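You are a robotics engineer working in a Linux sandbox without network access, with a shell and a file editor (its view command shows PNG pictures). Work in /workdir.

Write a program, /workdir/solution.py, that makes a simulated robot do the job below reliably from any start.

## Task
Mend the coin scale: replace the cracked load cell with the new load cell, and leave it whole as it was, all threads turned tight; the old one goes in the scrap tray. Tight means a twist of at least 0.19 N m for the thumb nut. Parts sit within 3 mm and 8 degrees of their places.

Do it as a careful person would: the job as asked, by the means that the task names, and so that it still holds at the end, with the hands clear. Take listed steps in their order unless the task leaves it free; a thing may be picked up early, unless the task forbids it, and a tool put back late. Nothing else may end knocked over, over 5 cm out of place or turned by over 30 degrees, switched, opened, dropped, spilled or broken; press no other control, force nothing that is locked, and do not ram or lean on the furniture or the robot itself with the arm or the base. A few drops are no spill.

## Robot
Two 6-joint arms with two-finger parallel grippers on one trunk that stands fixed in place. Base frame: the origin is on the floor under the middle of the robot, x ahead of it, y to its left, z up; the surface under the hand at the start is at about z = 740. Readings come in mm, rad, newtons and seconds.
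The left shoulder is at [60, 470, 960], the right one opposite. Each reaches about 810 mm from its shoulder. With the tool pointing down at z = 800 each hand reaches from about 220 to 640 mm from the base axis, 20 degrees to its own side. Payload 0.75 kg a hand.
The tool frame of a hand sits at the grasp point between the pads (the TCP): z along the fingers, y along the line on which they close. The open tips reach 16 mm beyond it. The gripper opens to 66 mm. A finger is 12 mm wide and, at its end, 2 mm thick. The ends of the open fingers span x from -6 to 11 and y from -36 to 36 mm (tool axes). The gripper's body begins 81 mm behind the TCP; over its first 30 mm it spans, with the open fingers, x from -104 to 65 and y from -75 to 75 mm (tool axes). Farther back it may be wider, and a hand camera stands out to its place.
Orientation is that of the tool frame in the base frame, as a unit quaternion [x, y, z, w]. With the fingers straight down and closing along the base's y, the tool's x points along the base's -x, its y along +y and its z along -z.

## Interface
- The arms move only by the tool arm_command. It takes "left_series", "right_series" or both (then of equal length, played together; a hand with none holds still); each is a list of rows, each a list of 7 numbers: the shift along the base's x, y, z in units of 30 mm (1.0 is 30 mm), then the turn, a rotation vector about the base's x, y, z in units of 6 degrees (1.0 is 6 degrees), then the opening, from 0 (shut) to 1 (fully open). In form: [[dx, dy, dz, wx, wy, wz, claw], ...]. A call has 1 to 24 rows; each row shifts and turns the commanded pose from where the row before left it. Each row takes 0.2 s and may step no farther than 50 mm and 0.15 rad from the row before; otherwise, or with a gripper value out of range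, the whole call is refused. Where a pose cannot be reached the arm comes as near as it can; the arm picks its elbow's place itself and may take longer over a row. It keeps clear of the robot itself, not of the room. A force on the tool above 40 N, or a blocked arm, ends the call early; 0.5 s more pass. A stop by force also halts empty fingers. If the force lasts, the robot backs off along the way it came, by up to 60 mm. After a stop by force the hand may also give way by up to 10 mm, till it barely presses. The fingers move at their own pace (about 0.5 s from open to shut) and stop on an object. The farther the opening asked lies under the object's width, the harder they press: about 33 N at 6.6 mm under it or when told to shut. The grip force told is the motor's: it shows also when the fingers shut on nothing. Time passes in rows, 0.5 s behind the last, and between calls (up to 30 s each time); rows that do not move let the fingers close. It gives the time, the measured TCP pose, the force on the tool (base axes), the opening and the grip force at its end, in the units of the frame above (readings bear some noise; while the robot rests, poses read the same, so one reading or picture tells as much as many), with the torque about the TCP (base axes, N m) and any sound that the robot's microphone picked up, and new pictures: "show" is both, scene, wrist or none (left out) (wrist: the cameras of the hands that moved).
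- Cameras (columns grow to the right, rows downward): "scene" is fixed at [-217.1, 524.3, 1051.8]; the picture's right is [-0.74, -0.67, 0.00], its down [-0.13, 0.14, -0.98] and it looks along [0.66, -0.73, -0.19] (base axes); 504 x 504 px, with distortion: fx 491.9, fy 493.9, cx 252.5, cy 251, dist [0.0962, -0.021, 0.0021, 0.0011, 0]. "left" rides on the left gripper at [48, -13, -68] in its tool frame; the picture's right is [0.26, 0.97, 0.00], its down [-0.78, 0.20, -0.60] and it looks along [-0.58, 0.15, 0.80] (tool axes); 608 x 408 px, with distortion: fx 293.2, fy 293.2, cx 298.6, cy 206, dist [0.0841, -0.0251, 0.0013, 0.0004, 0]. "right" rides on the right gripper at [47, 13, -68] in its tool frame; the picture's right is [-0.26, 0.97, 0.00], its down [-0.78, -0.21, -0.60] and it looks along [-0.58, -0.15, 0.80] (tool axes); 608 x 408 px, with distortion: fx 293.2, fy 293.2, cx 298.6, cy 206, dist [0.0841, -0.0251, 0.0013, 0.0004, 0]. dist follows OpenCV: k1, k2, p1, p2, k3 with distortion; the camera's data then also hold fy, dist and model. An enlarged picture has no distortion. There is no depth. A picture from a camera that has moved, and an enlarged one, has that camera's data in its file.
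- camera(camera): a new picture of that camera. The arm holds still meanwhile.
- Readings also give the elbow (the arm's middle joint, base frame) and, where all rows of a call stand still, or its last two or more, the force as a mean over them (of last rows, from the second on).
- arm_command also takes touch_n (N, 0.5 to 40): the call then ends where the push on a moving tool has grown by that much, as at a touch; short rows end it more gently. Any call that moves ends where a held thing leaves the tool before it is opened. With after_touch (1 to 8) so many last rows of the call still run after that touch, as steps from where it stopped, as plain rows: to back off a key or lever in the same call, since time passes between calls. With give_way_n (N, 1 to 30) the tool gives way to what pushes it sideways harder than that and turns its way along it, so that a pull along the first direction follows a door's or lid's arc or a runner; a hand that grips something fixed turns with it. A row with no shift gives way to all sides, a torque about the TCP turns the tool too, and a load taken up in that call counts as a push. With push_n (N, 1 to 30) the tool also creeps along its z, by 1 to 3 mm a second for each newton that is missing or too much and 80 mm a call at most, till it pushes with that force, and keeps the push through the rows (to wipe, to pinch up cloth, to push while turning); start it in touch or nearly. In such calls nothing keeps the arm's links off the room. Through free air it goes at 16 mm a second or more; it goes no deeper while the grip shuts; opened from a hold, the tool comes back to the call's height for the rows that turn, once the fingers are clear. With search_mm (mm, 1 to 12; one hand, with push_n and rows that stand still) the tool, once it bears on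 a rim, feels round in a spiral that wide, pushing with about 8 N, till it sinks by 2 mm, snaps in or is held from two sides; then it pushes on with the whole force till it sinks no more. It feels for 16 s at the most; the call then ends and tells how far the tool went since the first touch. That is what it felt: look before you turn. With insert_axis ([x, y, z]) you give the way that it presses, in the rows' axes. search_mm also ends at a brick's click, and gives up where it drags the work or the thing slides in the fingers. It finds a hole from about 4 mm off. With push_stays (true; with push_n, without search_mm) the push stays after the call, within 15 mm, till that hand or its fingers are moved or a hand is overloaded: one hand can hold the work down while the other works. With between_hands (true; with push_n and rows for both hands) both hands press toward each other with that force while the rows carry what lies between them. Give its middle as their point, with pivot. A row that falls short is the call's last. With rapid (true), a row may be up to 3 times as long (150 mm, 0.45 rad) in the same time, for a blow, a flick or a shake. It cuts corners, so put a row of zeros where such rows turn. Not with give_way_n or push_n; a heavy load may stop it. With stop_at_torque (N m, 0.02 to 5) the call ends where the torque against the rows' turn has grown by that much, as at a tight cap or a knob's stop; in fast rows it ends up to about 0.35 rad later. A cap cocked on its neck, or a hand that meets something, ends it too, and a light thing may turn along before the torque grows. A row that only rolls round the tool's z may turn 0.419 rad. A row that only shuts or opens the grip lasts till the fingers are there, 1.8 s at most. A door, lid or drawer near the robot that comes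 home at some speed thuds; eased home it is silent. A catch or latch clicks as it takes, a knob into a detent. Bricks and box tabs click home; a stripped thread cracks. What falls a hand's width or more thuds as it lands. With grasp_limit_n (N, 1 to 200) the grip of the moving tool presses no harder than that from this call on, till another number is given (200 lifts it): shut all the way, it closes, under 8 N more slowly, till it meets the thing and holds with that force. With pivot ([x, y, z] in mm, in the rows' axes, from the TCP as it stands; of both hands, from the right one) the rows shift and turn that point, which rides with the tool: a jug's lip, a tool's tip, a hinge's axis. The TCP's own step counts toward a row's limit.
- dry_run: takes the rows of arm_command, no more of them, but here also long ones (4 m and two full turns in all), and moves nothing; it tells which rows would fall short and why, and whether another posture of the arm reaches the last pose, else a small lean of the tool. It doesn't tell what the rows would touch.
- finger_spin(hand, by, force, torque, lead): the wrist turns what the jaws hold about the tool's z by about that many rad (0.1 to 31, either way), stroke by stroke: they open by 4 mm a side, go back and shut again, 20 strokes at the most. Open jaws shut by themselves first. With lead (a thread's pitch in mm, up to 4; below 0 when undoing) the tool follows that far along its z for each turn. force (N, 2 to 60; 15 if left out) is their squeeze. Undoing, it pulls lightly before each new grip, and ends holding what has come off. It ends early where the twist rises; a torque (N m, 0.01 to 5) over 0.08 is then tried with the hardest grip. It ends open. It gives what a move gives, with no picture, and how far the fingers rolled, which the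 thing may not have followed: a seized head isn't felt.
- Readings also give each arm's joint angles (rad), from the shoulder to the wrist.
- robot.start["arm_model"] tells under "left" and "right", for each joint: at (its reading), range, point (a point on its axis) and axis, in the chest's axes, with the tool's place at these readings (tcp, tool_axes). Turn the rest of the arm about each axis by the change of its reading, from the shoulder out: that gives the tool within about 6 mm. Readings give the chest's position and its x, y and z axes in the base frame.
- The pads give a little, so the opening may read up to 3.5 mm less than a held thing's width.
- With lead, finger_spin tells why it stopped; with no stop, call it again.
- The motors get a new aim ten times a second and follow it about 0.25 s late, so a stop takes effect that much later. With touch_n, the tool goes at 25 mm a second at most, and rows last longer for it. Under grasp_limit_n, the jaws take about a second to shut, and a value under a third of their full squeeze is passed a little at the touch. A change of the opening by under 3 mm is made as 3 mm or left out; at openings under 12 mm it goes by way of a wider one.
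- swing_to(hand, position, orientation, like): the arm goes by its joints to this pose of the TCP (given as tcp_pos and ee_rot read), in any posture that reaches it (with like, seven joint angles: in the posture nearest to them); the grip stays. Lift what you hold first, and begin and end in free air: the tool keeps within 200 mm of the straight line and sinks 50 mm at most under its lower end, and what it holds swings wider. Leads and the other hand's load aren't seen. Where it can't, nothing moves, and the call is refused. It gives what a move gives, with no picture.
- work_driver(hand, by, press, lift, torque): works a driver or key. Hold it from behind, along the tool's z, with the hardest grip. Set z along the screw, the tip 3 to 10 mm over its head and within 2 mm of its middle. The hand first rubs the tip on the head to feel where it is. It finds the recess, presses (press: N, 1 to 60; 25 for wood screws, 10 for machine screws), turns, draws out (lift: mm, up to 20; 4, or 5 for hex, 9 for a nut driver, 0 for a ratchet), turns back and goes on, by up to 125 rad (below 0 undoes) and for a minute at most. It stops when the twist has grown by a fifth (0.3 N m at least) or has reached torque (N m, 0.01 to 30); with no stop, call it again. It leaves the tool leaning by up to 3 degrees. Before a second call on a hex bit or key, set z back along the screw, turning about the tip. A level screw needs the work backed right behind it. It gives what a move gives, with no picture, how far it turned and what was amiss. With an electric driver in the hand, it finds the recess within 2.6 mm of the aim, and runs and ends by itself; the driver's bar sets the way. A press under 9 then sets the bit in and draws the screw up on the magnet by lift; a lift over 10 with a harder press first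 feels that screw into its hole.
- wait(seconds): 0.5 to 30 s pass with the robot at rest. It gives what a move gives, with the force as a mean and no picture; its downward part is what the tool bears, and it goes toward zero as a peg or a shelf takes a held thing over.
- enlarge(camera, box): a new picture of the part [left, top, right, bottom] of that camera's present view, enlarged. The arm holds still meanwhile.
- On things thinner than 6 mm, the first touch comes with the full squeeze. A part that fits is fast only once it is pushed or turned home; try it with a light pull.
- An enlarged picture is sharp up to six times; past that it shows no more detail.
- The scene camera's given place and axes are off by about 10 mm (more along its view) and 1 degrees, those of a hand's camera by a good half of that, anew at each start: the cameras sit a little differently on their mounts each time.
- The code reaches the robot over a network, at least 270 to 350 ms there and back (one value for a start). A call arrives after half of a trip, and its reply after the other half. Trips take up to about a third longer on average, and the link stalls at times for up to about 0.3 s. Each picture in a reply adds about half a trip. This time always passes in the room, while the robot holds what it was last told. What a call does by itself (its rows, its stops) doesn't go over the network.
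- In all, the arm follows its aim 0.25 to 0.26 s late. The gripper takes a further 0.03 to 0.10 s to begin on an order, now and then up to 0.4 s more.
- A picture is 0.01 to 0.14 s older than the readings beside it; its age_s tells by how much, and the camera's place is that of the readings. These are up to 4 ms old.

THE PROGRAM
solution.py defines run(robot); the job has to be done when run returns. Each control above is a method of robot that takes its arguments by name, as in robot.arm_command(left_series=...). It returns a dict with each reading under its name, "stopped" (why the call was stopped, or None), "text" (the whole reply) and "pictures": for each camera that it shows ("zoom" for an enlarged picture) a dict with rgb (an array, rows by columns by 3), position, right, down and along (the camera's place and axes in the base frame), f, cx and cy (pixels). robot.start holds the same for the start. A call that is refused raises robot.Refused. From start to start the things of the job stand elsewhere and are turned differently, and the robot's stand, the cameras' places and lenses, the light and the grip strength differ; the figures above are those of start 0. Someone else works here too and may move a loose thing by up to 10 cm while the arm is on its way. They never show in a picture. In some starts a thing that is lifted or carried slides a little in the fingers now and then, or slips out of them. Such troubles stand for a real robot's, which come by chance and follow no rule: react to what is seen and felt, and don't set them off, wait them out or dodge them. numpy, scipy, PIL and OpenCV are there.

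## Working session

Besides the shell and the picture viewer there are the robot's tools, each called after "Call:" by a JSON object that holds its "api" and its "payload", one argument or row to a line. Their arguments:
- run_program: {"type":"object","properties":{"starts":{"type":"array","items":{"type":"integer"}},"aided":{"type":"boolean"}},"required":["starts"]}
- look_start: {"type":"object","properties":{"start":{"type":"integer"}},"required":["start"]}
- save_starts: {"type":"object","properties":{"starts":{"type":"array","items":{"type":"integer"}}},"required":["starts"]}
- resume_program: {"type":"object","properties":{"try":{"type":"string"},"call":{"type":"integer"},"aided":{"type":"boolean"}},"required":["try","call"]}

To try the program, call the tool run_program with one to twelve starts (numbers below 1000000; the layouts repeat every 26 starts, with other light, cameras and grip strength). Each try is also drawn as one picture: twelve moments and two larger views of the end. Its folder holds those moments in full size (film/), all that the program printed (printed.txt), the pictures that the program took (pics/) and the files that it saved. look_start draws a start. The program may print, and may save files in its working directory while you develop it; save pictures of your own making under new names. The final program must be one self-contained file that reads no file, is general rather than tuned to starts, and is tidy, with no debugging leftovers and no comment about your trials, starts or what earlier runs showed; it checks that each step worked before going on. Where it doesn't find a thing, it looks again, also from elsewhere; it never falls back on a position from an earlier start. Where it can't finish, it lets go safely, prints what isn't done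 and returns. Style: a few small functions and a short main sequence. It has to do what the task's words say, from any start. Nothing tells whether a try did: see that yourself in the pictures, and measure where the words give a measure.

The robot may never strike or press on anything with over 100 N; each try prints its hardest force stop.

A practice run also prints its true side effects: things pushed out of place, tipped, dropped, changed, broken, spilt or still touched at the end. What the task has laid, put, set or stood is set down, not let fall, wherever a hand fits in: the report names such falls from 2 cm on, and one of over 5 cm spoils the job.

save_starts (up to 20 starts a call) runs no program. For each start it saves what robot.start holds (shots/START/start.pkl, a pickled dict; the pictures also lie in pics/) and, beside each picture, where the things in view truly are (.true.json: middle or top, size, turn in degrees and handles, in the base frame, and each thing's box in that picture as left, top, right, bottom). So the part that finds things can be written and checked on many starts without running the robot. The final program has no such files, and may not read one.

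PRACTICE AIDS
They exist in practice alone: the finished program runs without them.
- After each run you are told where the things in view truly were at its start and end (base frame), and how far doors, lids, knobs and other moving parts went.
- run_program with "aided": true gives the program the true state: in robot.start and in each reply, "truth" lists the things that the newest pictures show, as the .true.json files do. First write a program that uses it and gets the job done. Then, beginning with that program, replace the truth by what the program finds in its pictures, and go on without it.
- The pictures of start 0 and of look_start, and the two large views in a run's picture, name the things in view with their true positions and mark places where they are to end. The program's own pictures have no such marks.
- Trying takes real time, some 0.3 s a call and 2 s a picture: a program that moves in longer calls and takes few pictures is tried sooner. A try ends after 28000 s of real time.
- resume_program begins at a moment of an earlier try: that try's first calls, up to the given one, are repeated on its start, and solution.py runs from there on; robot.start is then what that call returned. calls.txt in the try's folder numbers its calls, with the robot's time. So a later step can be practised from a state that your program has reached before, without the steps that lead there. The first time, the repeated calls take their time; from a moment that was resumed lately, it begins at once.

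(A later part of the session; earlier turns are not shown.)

View /workdir/tmp/a.png

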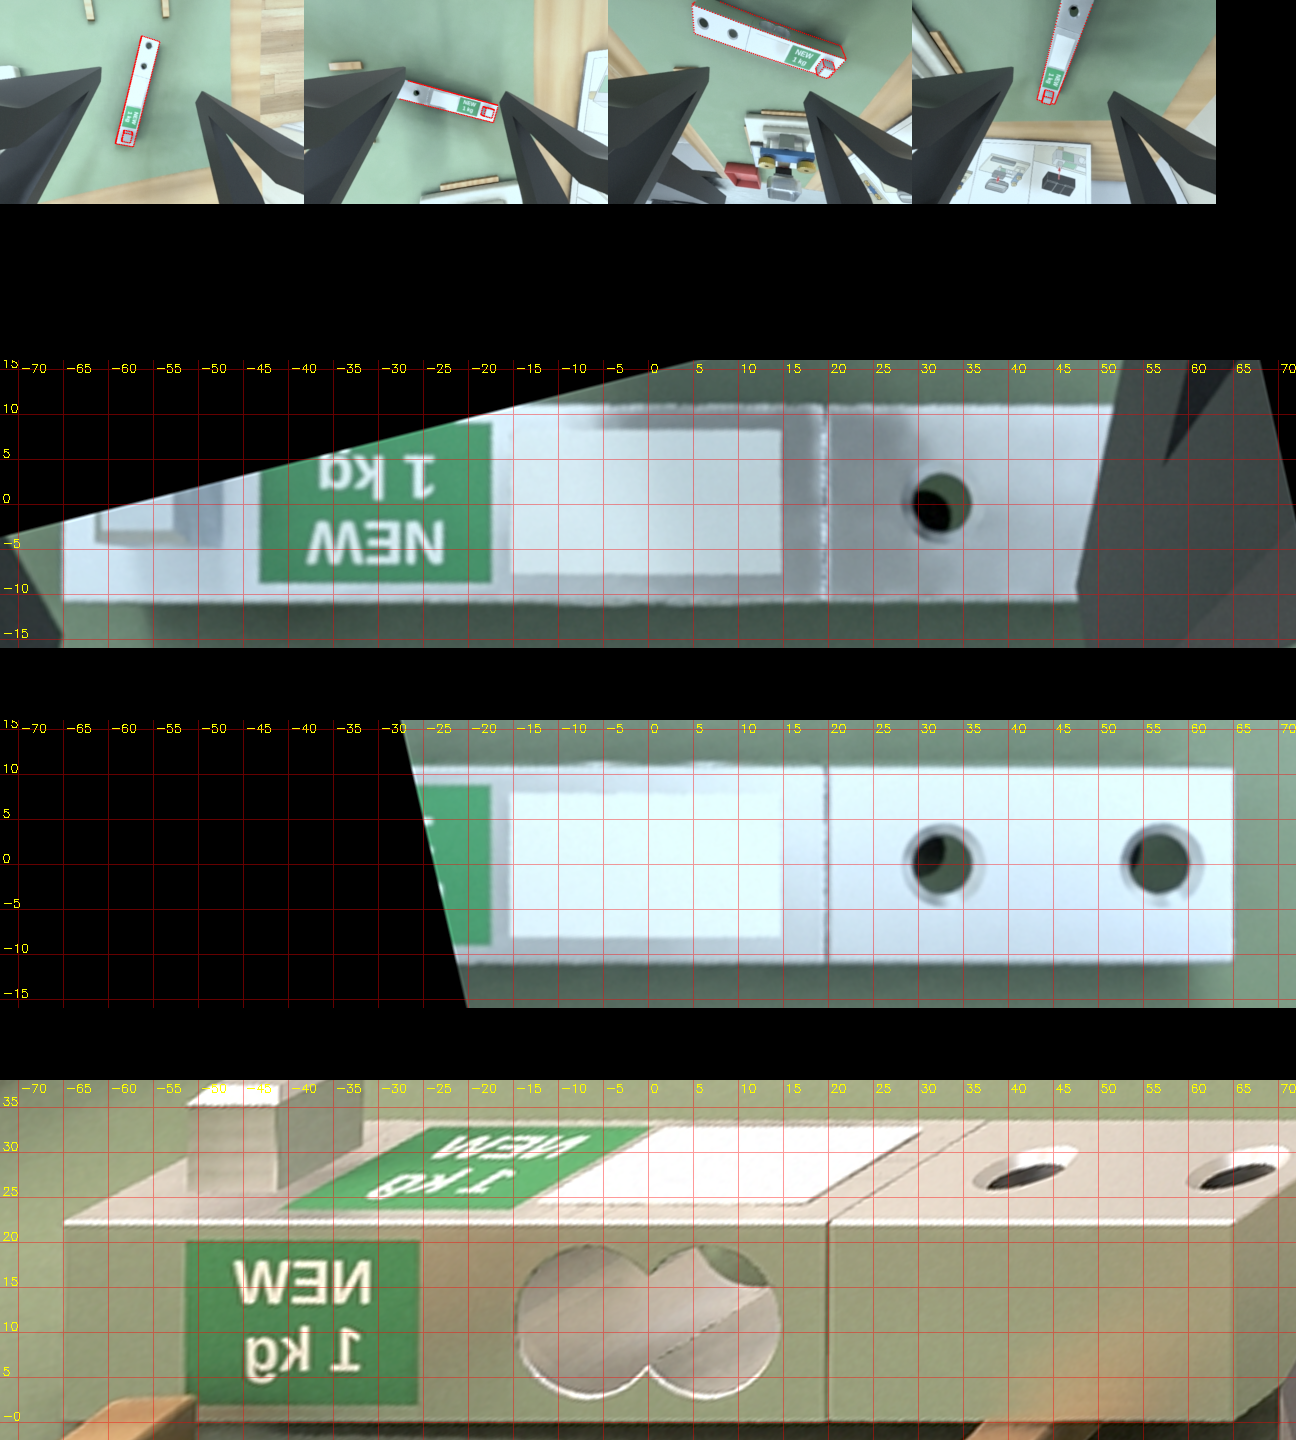

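```bash
cd /workdir; ls -la . src tools exp tmp runs | head -150
```

```text
.:
total 52
drwxr-xr-x 10 agent agent 4096 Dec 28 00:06 .
drwxr-xr-x 22 root  root  4096 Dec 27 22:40 ..
drwxr-xr-x  2 agent agent 4096 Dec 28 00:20 exp
drwxr-xr-x  2 agent agent 4096 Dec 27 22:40 pics
drwxr-xr-x 13 agent agent 4096 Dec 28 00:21 runs
drwxr-xr-x 42 agent agent 4096 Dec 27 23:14 shots
-rw-r--r--  1 agent agent 8881 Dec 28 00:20 solution.py
drwxr-xr-x  2 agent agent 4096 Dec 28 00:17 src
drwxr-xr-x  3 agent agent 4096 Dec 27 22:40 start0
drwxr-xr-x  2 agent agent 4096 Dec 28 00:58 tmp
drwxr-xr-x  2 agent agent 4096 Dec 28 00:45 tools

exp:
total 36
drwxr-xr-x  2 agent agent 4096 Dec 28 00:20 .
drwxr-xr-x 10 agent agent 4096 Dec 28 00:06 ..
-rw-r--r--  1 agent agent  755 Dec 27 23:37 e1.py
-rw-r--r--  1 agent agent  782 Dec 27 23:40 e2.py
-rw-r--r--  1 agent agent  689 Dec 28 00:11 e3.py
-rw-r--r--  1 agent agent 1401 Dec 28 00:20 e4.py
-rw-r--r--  1 agent agent 1095 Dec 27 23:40 kin.py
-rw-r--r--  1 agent agent 1750 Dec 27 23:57 lib0.py
-rw-r--r--  1 agent agent 3204 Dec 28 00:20 lib1.py

runs:
total 52
drwxr-xr-x 13 agent agent 4096 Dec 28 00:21 .
drwxr-xr-x 10 agent agent 4096 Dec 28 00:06 ..
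drwxr-xr-x  3 agent agent 4096 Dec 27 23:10 002_start1
drwxr-xr-x  4 agent agent 4096 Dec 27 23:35 004_start0
drwxr-xr-x  4 agent agent 4096 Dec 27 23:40 005_start13
drwxr-xr-x  4 agent agent 4096 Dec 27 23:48 006_start13
drwxr-xr-x  4 agent agent 4096 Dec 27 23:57 007_start39
drwxr-xr-x  4 agent agent 4096 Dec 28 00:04 008_start39
drwxr-xr-x  4 agent agent 4096 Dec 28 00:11 009_start39
drwxr-xr-x  4 agent agent 4096 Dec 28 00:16 010_start39
drwxr-xr-x  4 agent agent 4096 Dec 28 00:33 011_start0
drwxr-xr-x  4 agent agent 4096 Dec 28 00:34 011_start3
drwxr-xr-x  4 agent agent 4096 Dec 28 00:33 011_start6

src:
total 28
drwxr-xr-x  2 agent agent 4096 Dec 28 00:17 .
drwxr-xr-x 10 agent agent 4096 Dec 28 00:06 ..
-rw-r--r--  1 agent agent 4276 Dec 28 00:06 10_geometry.py
-rw-r--r--  1 agent agent  777 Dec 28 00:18 20_models.py
-rw-r--r--  1 agent agent 6928 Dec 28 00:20 30_photo.py

tmp:
total 7000
drwxr-xr-x  2 agent agent    4096 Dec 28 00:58 .
drwxr-xr-x 10 agent agent    4096 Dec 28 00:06 ..
-rw-r--r--  1 agent agent 1462019 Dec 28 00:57 a.png
-rw-r--r--  1 agent agent 2129924 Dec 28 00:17 b.png
-rw-r--r--  1 agent agent    3289 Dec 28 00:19 ba1.pkl
-rw-r--r--  1 agent agent    1424 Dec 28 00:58 ba2.pkl
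-rw-r--r--  1 agent agent 3133780 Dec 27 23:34 c.png
-rw-r--r--  1 agent agent     924 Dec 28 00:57 cellposes.pkl
-rw-r--r--  1 agent agent     278 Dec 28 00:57 cellscene.pkl
-rw-r--r--  1 agent agent  148199 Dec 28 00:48 err_011_start0.pkl
-rw-r--r--  1 agent agent   73782 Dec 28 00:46 err_011_start6.pkl
-rw-r--r--  1 agent agent   49548 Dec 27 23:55 f_left.png
-rw-r--r--  1 agent agent   54129 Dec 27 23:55 f_right.png
-rw-r--r--  1 agent agent    3841 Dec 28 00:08 ff.py
-rw-r--r--  1 agent agent   13354 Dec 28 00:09 fing.pkl
-rw-r--r--  1 agent agent    1266 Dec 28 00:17 m1.py
-rw-r--r--  1 agent agent    1020 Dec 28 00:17 m2.py
-rw-r--r--  1 agent agent    2593 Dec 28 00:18 m3.py
-rw-r--r--  1 agent agent    1015 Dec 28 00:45 m4.py
-rw-r--r--  1 agent agent    1857 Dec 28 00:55 m5.py
-rw-r--r--  1 agent agent    1028 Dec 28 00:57 m6.py
-rw-r--r--  1 agent agent    1160 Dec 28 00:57 m7.py
-rw-r--r--  1 agent agent    1290 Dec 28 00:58 o1
-rw-r--r--  1 agent agent     453 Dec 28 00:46 o2
-rw-r--r--  1 agent agent    1722 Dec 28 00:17 poses.pkl
-rw-r--r--  1 agent agent     278 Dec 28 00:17 scene0.pkl
-rw-r--r--  1 agent agent     525 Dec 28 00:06 t.py

tools:
total 32
drwxr-xr-x  2 agent agent 4096 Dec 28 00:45 .
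drwxr-xr-x 10 agent agent 4096 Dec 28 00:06 ..
-rw-r--r--  1 agent agent 6467 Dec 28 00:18 dev.py
-rw-r--r--  1 agent agent 1754 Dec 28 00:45 pmodel.py
-rw-r--r--  1 agent agent  464 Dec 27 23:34 sheet.py
-rw-r--r--  1 agent agent  844 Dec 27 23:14 table.py
-rw-r--r--  1 agent agent  465 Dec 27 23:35 tile.py
```

```bash
cd /workdir; cat src/10_geometry.py src/20_models.py src/30_photo.py
```

```text
import cv2
import numpy as np
from scipy.spatial import ConvexHull
from scipy.spatial.transform import Rotation

inv, norm = np.linalg.inv, np.linalg.norm


# ---------------------------------------------------------------- poses (4 x 4; mm, degrees)

def pose(shift=(0, 0, 0), turn=(0, 0, 0)):
    T = np.eye(4)
    T[:3, :3], T[:3, 3] = Rotation.from_rotvec(turn, degrees=True).as_matrix(), shift
    return T


def at(x=0, y=0, z=0, yaw=0):
    return pose((x, y, z), (0, 0, yaw))


def turn_of(T):
    return Rotation.from_matrix(T[:3, :3]).as_rotvec(degrees=True)


def six(T):
    return np.r_[T[:3, 3], turn_of(T)]


def gap(A, B):
    """The shift and turn, in the outer axes, that take pose A to pose B."""
    return np.r_[B[:3, 3] - A[:3, 3], turn_of(B @ inv(A))]


def nudged(T, step):
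    """The pose T after a shift, and a turn about its own origin, both in the outer axes."""
    return pose(T[:3, 3] + step[:3], step[3:]) @ pose(-T[:3, 3]) @ T


def carry(T, points):
    return np.asarray(points, float) @ T[:3, :3].T + T[:3, 3]


def yaw_of(T):
    return np.degrees(np.arctan2(T[1, 0] - T[0, 1], T[0, 0] + T[1, 1]))


def tilt_of(T):
    return np.degrees(np.arccos(np.clip(T[2, 2], -1, 1)))


# ---------------------------------------------------------------- shapes

def ring(x, y, z, half_x, half_y, radius=0, steps=6):
    """The outline of a level rectangle with round corners."""
    points = []
    for k, (sx, sy) in enumerate([(1, 1), (-1, 1), (-1, -1), (1, -1)]):
        for a in (k + np.linspace(0, 1, steps + 1 if radius else 1)) * np.pi / 2:
            points.append((x + sx * (half_x - radius) + radius * np.cos(a),
                           y + sy * (half_y - radius) + radius * np.sin(a), z))
    return np.array(points)


def circle(x, y, z, radius):
    return ring(x, y, z, radius, radius, radius, 8 if radius > 6 else 4)


def block(x, y, half_x, half_y, bottom, top, radius=0):
    return np.vstack([ring(x, y, z, half_x, half_y, radius) for z in (bottom, top)])


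def post(x, y, radius, bottom, top):
    return np.vstack([circle(x, y, z, radius) for z in (bottom, top)])


class Shape:
    """Convex solids and outlines drawn on them, as the edge points that a camera can see."""

    def __init__(self, solids, outlines=(), spacing=2.0, above=-np.inf):
        self.corners, self.planes, edges = [np.array(s, float) for s in solids], [], []
        for points in self.corners:
            hull = ConvexHull(points)
            self.planes.append(np.unique(hull.equations.round(5), axis=0))
            for i, j in ((i, j) for i, near in enumerate(hull.neighbors) for j in near if i < j):
                n, m = hull.equations[[i, j], :3]
                if n @ m < 0.9995:
                    a, b = points[np.intersect1d(hull.simplices[i], hull.simplices[j])]
                    edges.append((a, b, n, m, n @ m < 0.8))
        for line, n in outlines:
            edges += [(a, b, n, n, True) for a, b in zip(line, np.roll(line, 1, 0)) if norm(a - b) > 1e-6]
        rows = []
        for a, b, n, m, sharp in edges:
            count = int(np.ceil(norm(b - a) / spacing))
            rows += [np.r_[a + (b - a) * (k + 0.5) / count, (b - a) / count, n, m, sharp] for k in range(count)]
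        rows = np.array([row for row in rows if row[2] > above])
        self.points, self.steps, self.sharp = rows[:, :3], rows[:, 3:6], rows[:, 12] > 0
        self.normals = rows[:, 6:12].reshape(-1, 2, 3)

    def hides(self, eye, points, margin=-0.25):
        """Which points lie behind the solids, grown by margin, as seen from eye."""
        hidden = np.zeros(len(points), bool)
        for planes in self.planes:
            start = planes[:, :3] @ eye + planes[:, 3] - margin
            slope = (points - eye) @ planes[:, :3].T
            cut = -start / np.where(np.abs(slope) < 1e-9, 1e-9, slope)
            enter = np.where(slope < 0, cut, 0).max(1).clip(0)
            hidden |= enter < np.where(slope >= 0, cut, 1).min(1).clip(None, 1)
        return hidden

    def seen_from(self, eye):
        facing = np.einsum('ijk,ik->ij', self.normals, eye - self.points) > 0
        index = np.flatnonzero(np.where(self.sharp, facing.any(1), facing[:, 0] != facing[:, 1]))
        return index[~self.hides(eye, self.points[index])]
# ---------------------------------------------------------------- the things, in their own axes
UP = np.array([0, 0, 1.0])
def fingers(width):
    wedge = [(-1.6, 0.25, 18.2), (8.3, 0.25, 18.2), (-1.6, 1.8, 18.2), (8.3, 1.8, 18.2),
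             (-20.3, 5.25, -35), (19, 5.25, -35), (-20.3, 24.6, -35), (19, 24.6, -35)]
    return Shape([(np.array(wedge) + [0, width / 2, 0]) * [1, side, 1] for side in (1, -1)], above=-30)
def finger_block(width):
    wedge = [(-1.6, 0.25, 18.2), (8.3, 0.25, 18.2), (-1.6, 1.8, 18.2), (8.3, 1.8, 18.2),
             (-20.3, 5.25, -35), (19, 5.25, -35), (-20.3, 24.6, -35), (19, 24.6, -35),(-26,7,-55),(26,7,-50),(-26,32,-55),(26,32,-50)]
    return Shape([(np.array(wedge) + [0, width / 2, 0]) * [1, side, 1] for side in (1, -1)], above=-30)
# ---------------------------------------------------------------- finding a known shape in a picture

class Photo:
    """A picture; poses here are in the camera's axes (right, down, along)."""

    def __init__(self, picture):
        self.rgb = np.asarray(picture['rgb'])
        self.size = np.array(self.rgb.shape[1::-1])
        self.focus = np.array([picture['f'], picture.get('fy', picture['f'])])
        self.middle = np.array([picture['cx'], picture['cy']])
        self.dist = np.array(picture.get('dist', np.zeros(5)), float)
        self.told = np.eye(4)
        self.told[:3] = np.column_stack([picture[k] for k in ('right', 'down', 'along', 'position')])
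        self.told[:3, :3] = Rotation.from_matrix(self.told[:3, :3]).as_matrix()
        self.smooth = cv2.GaussianBlur(self.rgb.astype(np.float32), (0, 0), 0.8)
        level = cv2.GaussianBlur(self.smooth, (0, 0), 6) + 30
        gx, gy = (cv2.Sobel(self.smooth, cv2.CV_32F, *d, scale=1 / 8) / level for d in ((1, 0), (0, 1)))
        self.slopes = np.dstack([(gx * gx).mean(2), (gx * gy).mean(2), (gy * gy).mean(2)])
        self.maps = {}

    def project(self, points):
        xy = points[:, :2] / points[:, 2:].clip(1)
        r2 = (xy ** 2).sum(1, keepdims=True).clip(None, 2)
        k1, k2, p1, p2 = self.dist[:4]
        xy = xy * (1 + k1 * r2 + k2 * r2 ** 2 + 2 * (xy @ [p2, p1]).clip(-1, 1)[:, None]) + r2 * [p2, p1]
        return xy * self.focus + self.middle

    def rays(self, pixels):
        K = np.array([[self.focus[0], 0, self.middle[0]], [0, self.focus[1], self.middle[1]], [0, 0, 1]])
        xy = cv2.undistortPoints(np.array(pixels, float).reshape(-1, 1, 2), K, self.dist).reshape(-1, 2)
        return np.c_[xy, np.ones(len(xy))]

    def inside(self, pixels, border=3):
        return ((pixels > border) & (pixels < self.size - 1 - border)).all(-1)

    @staticmethod
    def edginess(slopes, nx, ny):
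        """The tone's slope across the direction (nx, ny), less that along it."""
        xx, xy, yy = np.moveaxis(slopes, -1, 0)
        across = (xx * nx * nx + 2 * xy * nx * ny + yy * ny * ny).clip(0)
        return (np.sqrt(across) - 1.5 * np.sqrt((xx + yy - across).clip(0))).clip(0)

    def profile(self, pixels, normals, offsets):
        grid = (pixels[:, None] + normals[:, None] * offsets[:, None]).astype(np.float32)
        slopes = cv2.remap(self.slopes, grid[..., 0], grid[..., 1], cv2.INTER_CUBIC)
        return self.edginess(slopes, normals[:, :1], normals[:, 1:])

    def edge_maps(self, blur):
        """How near each pixel is to an edge, for twelve directions of the edge."""
        if blur not in self.maps:
            maps = []
            for a in np.arange(12) * np.pi / 12:
                e = self.edginess(self.slopes, np.cos(a), np.sin(a)).astype(np.float32) ** 2
                e = cv2.dilate(e / (e + FAINT ** 2), np.ones((3, 3)))
                maps.append(cv2.GaussianBlur(e, (0, 0), blur) - 0.6 * cv2.GaussianBlur(e, (0, 0), 3 * blur + 2))
            self.maps[blur] = np.pad(np.array(maps), ((0, 0), (PAD, PAD), (PAD, PAD)))
        return self.maps[blur]

    def outline(self, shape, T, blockers=()):
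        """The shape's visible edge points, with their pixels, normals and weights."""
        index = shape.seen_from(inv(T)[:3, 3])
        points = carry(T, shape.points[index])
        pixels = self.project(points)
        keep = self.inside(pixels) & (points[:, 2] > 20)
        for other, U, margin in blockers:
            keep[keep] = ~other.hides(inv(U)[:3, 3], carry(inv(U), points[keep]), margin)
        index, pixels = index[keep], pixels[keep]
        along = 10 * (self.project(carry(T, shape.points[index] + 0.1 * shape.steps[index])) - pixels)
        length = norm(along, axis=1) + 1e-9
        return shape.points[index], pixels, along[:, ::-1] * [1, -1] / length[:, None], (length / 4).clip(None, 1.5)


FAINT, PAD = 0.015, 90


def scan(photo, shape, T, blockers, reach, blur=2):
    """Slide the shape's outline over the picture; gives the best score and that shift in pixels."""
    _, pixels, normals, weights = photo.outline(shape, T, blockers)
    if len(pixels) < 12:
        return 0, np.zeros(2)
    maps, reach = photo.edge_maps(blur), int(min(reach, PAD - 2)) // 2 * 2
    bins = np.round(np.arctan2(normals[:, 1], normals[:, 0]) * 12 / np.pi).astype(int) % 12
    total = np.zeros((reach + 1, reach + 1), np.float32)
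    for (u, v), b, w in zip(np.round(pixels).astype(int) + PAD, bins, weights.astype(np.float32)):
        total += w * maps[b, v - reach:v + reach + 1:2, u - reach:u + reach + 1:2]
    v, u = np.unravel_index(total.argmax(), total.shape)
    return total.max() / (weights.sum() + 10), np.array([u, v]) * 2.0 - reach


def edge_pull(photo, shape, T, outline, width):
    """Normal equations that draw the outline onto the edges within about width pixels of it."""
    points, pixels, normals, weights = outline
    offsets = np.arange(-np.ceil(2.5 * width + 1), np.ceil(2.5 * width + 1) + 0.1, 0.5)
    e = photo.profile(pixels, normals, offsets)
    before, here, after = e[:, :-2], e[:, 1:-1], e[:, 2:]
    where = offsets[1:-1] + 0.25 * (after - before) / (2 * here - before - after).clip(1e-6)
    likely = ((here > before) & (here >= after)) * here ** 2 / (here ** 2 + FAINT ** 2)
    likely = likely * np.sqrt(here / (here + 4 * FAINT)) * np.exp(-0.5 * (where / width).clip(-9, 9) ** 2)
    total = likely.sum(1)
    miss = (likely * where.clip(-99, 99)).sum(1) / (total + 1e-9)
    w = weights * total / (total + 0.1) / width ** 2
    moves = [T @ pose(d[:3], d[3:]) for d in 0.01 * np.eye(6)]
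    J = np.column_stack([((photo.project(carry(M, points)) - pixels) * normals).sum(1) * 100 for M in moves])
    support = (weights * (total / (total + 0.1))).sum()
    return J.T @ (J * w[:, None]), J.T @ (w * miss), support / (weights.sum() + 5)


def settle(views, T, guess, spread, widths=(4, 3, 2, 2, 1.4, 1.4, 1, 1, 0.8, 0.8)):
    """Fit one pose to views (photo, shape, blockers), held near guess by spread (own axes; mm, degrees).

    Gives the pose, the share of the outline that found an edge, and the pose's remaining spread."""
    prior = np.diag(1 / np.square(spread, dtype=float))
    outlines = None
    for k, width in enumerate(widths):
        if k % 3 == 0:
            outlines = [photo.outline(shape, T, blockers) for photo, shape, blockers in views]
        H, g, shares = prior.copy(), prior @ six(inv(T) @ guess), [0]
        for (photo, shape, _), (points, _, normals, weights) in zip(views, outlines):
            if len(points) > 5:
                outline = points, photo.project(carry(T, points)), normals, weights
                h, pull, share = edge_pull(photo, shape, T, outline, width)
                H, g, shares = H + h, g + pull, shares + [share]
        step = np.linalg.solve(H, g)
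        T = T @ pose(step[:3], step[3:])
    return T, sum(shares) / len(views), np.sqrt(np.diag(inv(H)))
```

```bash
cd /workdir; cat tools/dev.py tools/pmodel.py exp/lib1.py exp/e4.py
```

```text
import sys,glob,pickle,json,os
_src=''.join(open(f).read()+'\n\n' for f in sorted(glob.glob('/workdir/src/*.py')))
exec(compile(_src,'srcall','exec'))
np.set_printoptions(suppress=True,precision=2,linewidth=200)
def draw(photo,items,k=2,gamma=0.8,crop=None):
    im=((photo.rgb[...,::-1]/255.)**gamma*255).astype(np.uint8)
    im=cv2.resize(im,None,fx=k,fy=k,interpolation=cv2.INTER_CUBIC)
    cols=[(0,0,255),(0,255,255),(255,0,255),(255,255,0),(0,255,0),(255,128,0),(255,255,255)]
    for i,it in enumerate(items):
        shape,T=it[:2];bl=it[2] if len(it)>2 else ()
        _,px,n,w=photo.outline(shape,T,bl)
        for p in (px+0.5)*k-0.5: cv2.circle(im,tuple(np.round(p*16).astype(int)),12,cols[i%7],-1,cv2.LINE_AA,4)
    if crop: im=im[crop[1]*k:crop[3]*k,crop[0]*k:crop[2]*k]
    return im
def tile(ims,n,out='/workdir/tmp/a.png'):
    H=max(i.shape[0] for i in ims); W=max(i.shape[1] for i in ims)
    ims=[cv2.copyMakeBorder(i,0,H-i.shape[0],0,W-i.shape[1],0) for i in ims]
    while len(ims)%n: ims.append(ims[0]*0)
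    cv2.imwrite(out,np.vstack([np.hstack(ims[i:i+n]) for i in range(0,len(ims),n)]))
def label(im,t):
    im=np.ascontiguousarray(im);cv2.putText(im,str(t),(5,20),0,0.6,(0,0,0),4);cv2.putText(im,str(t),(5,20),0,0.6,(0,255,255),1);return im
def rectify(photo,T,o,ex,ey,rx,ry,k=8,grid=10,gamma=0.8):
    """plane o+a*ex+b*ey of the frame T (->camera)"""
    a=np.arange(rx[0],rx[1],1/k);b=np.arange(ry[1],ry[0],-1/k)
    A,B=np.meshgrid(a,b);P=np.array(o)+A.reshape(-1,1)*ex+B.reshape(-1,1)*ey
    uv=photo.project(carry(T,P)).astype(np.float32).reshape(*A.shape,2)
    im=cv2.remap(((photo.rgb[...,::-1]/255.)**gamma*255).astype(np.uint8),uv[...,0],uv[...,1],cv2.INTER_CUBIC)
    ov=im.copy()
    for g in np.arange(np.ceil(rx[0]/grid)*grid,rx[1],grid):
        u=int(round((g-rx[0])*k));cv2.line(ov,(u,0),(u,im.shape[0]),(0,0,255),1);cv2.putText(im,'%g'%g,(u+2,12),0,0.4,(0,255,255),1);cv2.putText(ov,'%g'%g,(u+2,12),0,0.4,(0,255,255),1)
    for g in np.arange(np.ceil(ry[0]/grid)*grid,ry[1],grid):
        v=int(round((ry[1]-g)*k));cv2.line(ov,(0,v),(im.shape[1],v),(0,0,255),1);cv2.putText(im,'%g'%g,(2,v-2),0,0.4,(0,255,255),1);cv2.putText(ov,'%g'%g,(2,v-2),0,0.4,(0,255,255),1)
    return cv2.addWeighted(im,0.6,ov,0.4,0)
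def TT(p,R):
    T=np.eye(4);T[:3,:3]=R;T[:3,3]=p;return T
def merge(items):
    class S(Shape):
        def __init__(s): pass
    m=S();m.planes=[];m.corners=[]
    m.points=np.vstack([carry(T,s.points) for s,T in items]);m.steps=np.vstack([s.steps@T[:3,:3].T for s,T in items]);m.normals=np.vstack([s.normals@T[:3,:3].T for s,T in items]);m.sharp=np.concatenate([s.sharp for s,T in items])
    for s,T in items: m.planes+=[p@inv(T) for p in s.planes]
    return m
def lock(ph,shape,T0,c=(0,50,60),bl=(),spread=[20,20,20,5,5,5],reach=70):
    best=None;c=carry(T0,[c])[0]
    for dz in (-15,0,15):
      for rz in (-4,0,4):
        T=pose(c/norm(c)*dz+c,(0,0,rz))@pose(-c)@T0;sc,sh=scan(ph,shape,T,bl,reach,3)
        T=pose(np.r_[sh*c[2]/ph.focus[0],0])@T
        r=settle([(ph,shape,bl)],T,T0,spread,widths=(8,6,4,3,2,2,1.4,1,1))
        if best is None or r[1]>best[1]: best=r
    return best
X,Y,Z=np.eye(3)
from scipy.spatial import cKDTree
def match(photo,shape,T,bl,width):
    points,pixels,normals,weights=photo.outline(shape,T,bl)
    offsets=np.arange(-np.ceil(2.5*width+1),np.ceil(2.5*width+1)+0.1,0.5)
    e=photo.profile(pixels,normals,offsets)
    before,here,after=e[:,:-2],e[:,1:-1],e[:,2:]
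    where=offsets[1:-1]+0.25*(after-before)/(2*here-before-after).clip(1e-6)
    likely=((here>before)&(here>=after))*here**2/(here**2+FAINT**2)
    likely=likely*np.sqrt(here/(here+4*FAINT))*np.exp(-0.5*(where/width).clip(-9,9)**2)
    total=likely.sum(1);miss=(likely*where.clip(-99,99)).sum(1)/(total+1e-9)
    return points,pixels,normals,weights*total/(total+0.1),miss
def bundle(build,par,free,groups,widths,sd=2.0,verbose=True):
    """build(par)->dict of shapes; groups: [key,[photos],T,blockers]"""
    par=dict(par)
    for width in widths:
        sh=build(par);D={k:[] for k in sh}
        for f in free:
            p2=dict(par);p2[f]+=0.05;s2=build(p2)
            for k in sh:
                a,b=sh[k],s2[k];ta=a.steps/norm(a.steps,axis=1)[:,None];tb=b.steps/norm(b.steps,axis=1)[:,None]
                _,nn=cKDTree(b.points).query(a.points,k=6);d=b.points[nn]-a.points[:,None];t=tb[nn]
                d-=t*(d*t).sum(2,keepdims=True);cost=norm(d,axis=2)+5*(1-np.abs((t*ta[:,None]).sum(2)));j=cost.argmin(1);d=d[np.arange(len(d)),j];d[cost.min(1)>0.12]=0
                D[k].append(d/0.05)
        n=len(free);N=n+6*len(groups);H=np.eye(N)*1e-4;g=np.zeros(N);H[:n,:n]+=np.eye(n)/sd**2;res=[]
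        for gi,G in enumerate(groups):
            key,phs,T,bl=G;tree=cKDTree(sh[key].points)
            for ph in phs:
                if len(ph.outline(sh[key],T,bl)[0])<6: continue
                pts,px,nr,w,miss=match(ph,sh[key],T,bl,width);idx=tree.query(pts)[1]
                J=np.zeros((len(pts),N))
                for i in range(n): J[:,i]=((ph.project(carry(T,pts+0.01*D[key][i][idx]))-px)*nr).sum(1)*100
                for i,d in enumerate(0.01*np.eye(6)): J[:,n+6*gi+i]=((ph.project(carry(T@pose(d[:3],d[3:]),pts))-px)*nr).sum(1)*100
                H+=J.T@(J*w[:,None]);g+=J.T@(w*miss);res.append(np.sqrt((w*miss**2).sum()/w.sum()))
        x=np.linalg.solve(H,g)
        for i,f in enumerate(free): par[f]+=x[i]
        for gi,G in enumerate(groups): G[2]=G[2]@pose(x[n+6*gi:n+6*gi+3],x[n+6*gi+3:n+6*gi+6])
        if verbose: print(width,'rms',np.mean(res).round(3),'maxstep',np.abs(x[:n]).max().round(2),flush=True)
    s=np.sqrt(np.diag(inv(H)))
    print({f:(round(float(par[f]),2),round(float(s[i]),2)) for i,f in enumerate(free)})
    return par
def loadpic(f):
    d=json.load(open(f+'.json'));d['rgb']=cv2.imread(f+'.png')[...,::-1].copy();return Photo(d)
MOUNT0={}
for h,s in (('left',-1),('right',1)):
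    M=np.eye(4);M[:3]=np.array([[-.256*s,.967,0],[-.776,-.205*s,-.596],[-.576,-.153*s,.803],[47.5,12.7*s,-67.1]]).T
    M[:3,:3]=Rotation.from_matrix(M[:3,:3]).as_matrix();MOUNT0[h]=M
def calib(h,vs):
    views=[(ph,fingers(w),()) for ph,w in vs];best=None
    for dz in range(-24,25,6):
        T=pose((0,0,dz))@inv(MOUNT0[h]);sc,sh=scan(views[0][0],views[0][1],T,(),60,3);T=pose(np.r_[sh*(97+dz)/293,0])@T
        r=settle(views,T,inv(MOUNT0[h]),[6,6,6,.5,.5,.5],widths=(8,6,4,3,2,2,1.4,1,1))
        if best is None or r[1]>best[1]: best=r
    return best[0]
def soft(x,y,hx,hy,z0,z1,r,rc=None):
    rc=rc or r
    return np.vstack([ring(x,y,z1-r+r*np.sin(a),hx-r+r*np.cos(a),hy-r+r*np.cos(a),max(rc-r+r*np.cos(a),0.05),3) for a in np.radians([0,30,60,90])]+[ring(x,y,z0+r-r*np.sin(a),hx-r+r*np.cos(a),hy-r+r*np.cos(a),max(rc-r+r*np.cos(a),0.05),3) for a in np.radians([0,30,60,90])])
par=dict(bx=68,by=108,b0=3,b1=16,br=4,px=37,py0=50,py1=96,dx0=-65,dx1=-41,dy0=-98,dy1=31,dz=24,d0=16,lx0=-60.5,lx1=-45.5,ly0=-26.5,ly1=23.5,lz=24,c0=69,c1=75,cy=60,cz=5,e0=109,e1=115,ex=40,
 plx=39,ply=14,plz0=50,plz1=59,nr=13,nz0=63,nz1=72,nh=3,nb=7,sr=3,sx=28.5,sy=52,sz=90,src=12,sz1=78,sz2=70,si=3,kx=17.5,ky=32.5,kz=63,cx=11,cy0=-38,cy1=92,cz0=28,cz1=50,hx=15,hy=30,sty=-20,str=5,plyc=72)
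def build(p):
    class N: pass
    q=N();q.__dict__=p
    rect=lambda x0,x1,y0,y1,z0,z1: block((x0+x1)/2,(y0+y1)/2,abs(x1-x0)/2,abs(y1-y0)/2,z0,z1)
    sol=[soft(0,0,q.bx,q.by,q.b0,q.b1,q.br),rect(-q.px,q.px,q.py0,q.py1,q.b1,q.cz0),rect(q.dx0,q.dx1,q.dy0,q.dy1,q.d0,q.dz),
      rect(-q.c1,-q.c0,-q.cy,q.cy,0,q.cz),rect(q.c0,q.c1,-q.cy,q.cy,0,q.cz),rect(-q.ex,q.ex,q.e0,q.e1,0,q.cz),rect(-q.ex,q.ex,-q.e1,-q.e0,0,q.cz),
      block(0,q.plyc,q.plx,q.ply,q.plz0,q.plz1),rect(-q.cx,q.cx,q.cy0,q.cy1,q.cz0,q.cz1),block(0,-25,q.hx,q.hy,q.cz1,70),post(0,q.sty,q.str,q.b1,27.5),
      np.vstack([ring(0,-25,q.sz,q.sx,q.sy,q.src),ring(0,-25,q.sz1,q.sx,q.sy,q.src),ring(0,-25,q.sz2,q.sx-q.si,q.sy-q.si,q.src-q.si)]),block(0,-25,q.kx,q.ky,q.kz,q.sz2)]
    out=[(ring((q.lx0+q.lx1)/2,(q.ly0+q.ly1)/2,q.lz,(q.lx1-q.lx0)/2,(q.ly1-q.ly0)/2,1.5),UP)]
    for x in (-28,28):
        sol+=[post(x,72,q.nr,q.nz0,q.nz1),post(x,72,q.nb,q.plz1,q.nz0),post(x,72,q.sr,q.cz0,q.plz0)];out.append((circle(x,72,q.nz1,q.nh),UP))
    return {'s':Shape(sol,out)}
import pickle,time
np.set_printoptions(suppress=True,precision=2,linewidth=200)
_f=open('log.txt','w')
def say(*a): print(*a,file=_f,flush=True)
DOWN=pose(turn=(0,180,0))
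def tool(x,y,z,yaw=0,lean=0,side=0):
    return at(x,y,z,yaw)@pose(turn=(0,-lean,0))@pose(turn=(side,0,0))@DOWN
class Kin:
    J=[0,1,3,4,5,6]
    def __init__(s,m,chest):
        s.at=np.array(m['at'])[s.J];s.pt=np.array(m['point'])[s.J]+chest;a=np.array(m['axis'])[s.J];s.ax=a/norm(a,axis=1)[:,None]
        s.T=np.eye(4);s.T[:3,3]=np.array(m['tcp'])+chest;s.T[:3,:3]=Rotation.from_matrix(np.array(m['tool_axes']).T).as_matrix();s.rng=np.array(m['range'])[s.J]
    def fk(s,q,jac=False):
        T=np.eye(4);A=[];P=[]
        for i in range(6):
            A.append(T[:3,:3]@s.ax[i]);P.append(carry(T,s.pt[i]))
            T=T@pose(s.pt[i],s.ax[i]*np.degrees(q[i]-s.at[i]))@pose(-s.pt[i])
        T=T@s.T
        if jac:
            A=np.array(A);return T,np.vstack([np.cross(A,T[:3,3]-np.array(P)).T,np.degrees(A.T)])
        return T
    def ik(s,T,q):
        q=np.array(q,float);W=np.array([1,1,1,3,3,3.])
        for i in range(60):
            U,J=s.fk(q,True);e=gap(U,T)*W;J=J*W[:,None]
            if norm(e)<1e-3:break
            d=np.linalg.solve(J.T@J+np.eye(6)*10,J.T@e);q+=d/max(1,np.abs(d).max()/0.3);q[2]=max(q[2],0.1)
        q[5]=(q[5]+np.pi)%(2*np.pi)-np.pi
        return q,norm(e)
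class Arm:
    def __init__(s,robot,name):
        s.r=robot;s.n=name;s.k=Kin(robot.start['arm_model'][name],np.array([0,0,960.])) ;s.read(robot.start);s.aim=s.T.copy();s.claw=min(1,s.w/66)
    def read(s,r):
        n=s.n;s.T=np.eye(4);s.T[:3,3]=r[n+'_tcp_pos'];s.T[:3,:3]=Rotation.from_quat(r[n+'_ee_rot']).as_matrix();s.w=r[n+'_gripper_width'];s.F=np.array(r[n+'_contact_force']);s.M=np.array(r[n+'_moment']);s.q=np.array(r[n+'_joint angles'])[Kin.J];s.last=r;s.g=r[n+'_grasp_force']
    def send(s,path,**kw):
        rows=[]
        for T in path:
            d=gap(s.aim,T);s.aim=T;rows.append([float(v) for v in np.r_[d[:3]/30,d[3:]/6,s.claw]])
        for i in range(0,len(rows),24):
            r=s.r.arm_command(**{s.n+'_series':rows[i:i+24]},**kw)
            if r['stopped']:break
        s.read(r)
        say(s.n,'t',r['clock'],'aim',s.aim[:3,3],'err',gap(s.aim,s.T),'F',s.F,'M',s.M,'w',s.w,s.g,'stop',r['stopped'])
        return r
    def go(s,T=None,claw=None,step=30,hold=0,**kw):
        T=s.aim if T is None else T
        if claw is not None:s.claw=min(1,claw/66)
        q0,_=s.k.ik(s.aim,s.q);q1,e=s.k.ik(T,s.q)
        assert e<0.5 and abs(q1[5])<3.0,('unreachable',T[:3,3],q1,e)
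        n=int(max(1,np.ceil(norm(T[:3,3]-s.aim[:3,3])/step),np.ceil(np.abs(q1-q0)[[0,3,4,5]].sum()/0.13)))
        path=[]
        for t in np.arange(1,n+1)/n:
            U=s.k.fk(q0+(q1-q0)*t);U[:3,3]=s.aim[:3,3]+(T[:3,3]-s.aim[:3,3])*t;path.append(U)
        return s.send(path+[T]*hold,**kw)
LOG=[]
def shot(a,tag,boxes=()):
    r=a.r.camera(camera=a.n)
    e=dict(tag=tag,hand=a.n,T=a.T,q=a.q,w=a.w,F=a.F,aim=a.aim,pic=r['pictures'][a.n],truth=r.get('truth'),zooms=[a.r.enlarge(camera=a.n,box=list(b))['pictures']['zoom'] for b in boxes])
    LOG.append(e);return e
def dump():
    pickle.dump(LOG,open('log.pkl','wb'))
def run(robot):
    A={n:Arm(robot,n) for n in ('left','right')}
    b=np.array([t for t in robot.start['truth'] if t['name']=='coin scale base'][0]['centre'] if isinstance(robot.start['truth'],list) else [t for t in robot.start['truth']['things'] if t['name']=='coin scale base'][0]['centre'])
    LOG.append(dict(tag='info',base=b,model=robot.start['arm_model']))
    rng=np.random.default_rng(1)
    for n,s in (('right',-1),('left',1)): A[n].go(tool(300,s*330,1000,-45*s))
    for n,s in (('right',-1),('left',1)):
        a=A[n]
        a.go(tool(330,s*280,930,-90*s,-25),hold=2)
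        for c in (66,40,15):
            a.go(claw=c,hold=3);shot(a,'claw')
        a.go(claw=66,hold=2)
        k=0
        while k<26:
            p=b+[rng.uniform(-190,30),s*rng.uniform(-60,260),0];p[2]=rng.uniform(875,930)
            d=b+[0,rng.uniform(-30,60),0]-p;yaw=np.degrees(np.arctan2(d[1],d[0]))+rng.uniform(-15,15)
            want=np.degrees(np.arctan2(norm(d[:2])+48,-d[2]+67));lean=np.clip(want-36+rng.uniform(-20,5),-20,25)
            T=tool(*p,yaw,lean,rng.uniform(-8,8));q,e=a.k.ik(T,a.q)
            if e>0.1 or q[2]<0.4 or abs(q[5])>2.6: continue
            a.go(T,hold=2);shot(a,'v');k+=1
            if k%6==0:
                for j in range(2):
                    a.go(nudged(a.aim,np.r_[rng.uniform(-5,5,3),0,0,0]),hold=1);shot(a,'v')
        a.go(tool(300,s*330,1000,-45*s))
    dump()
```

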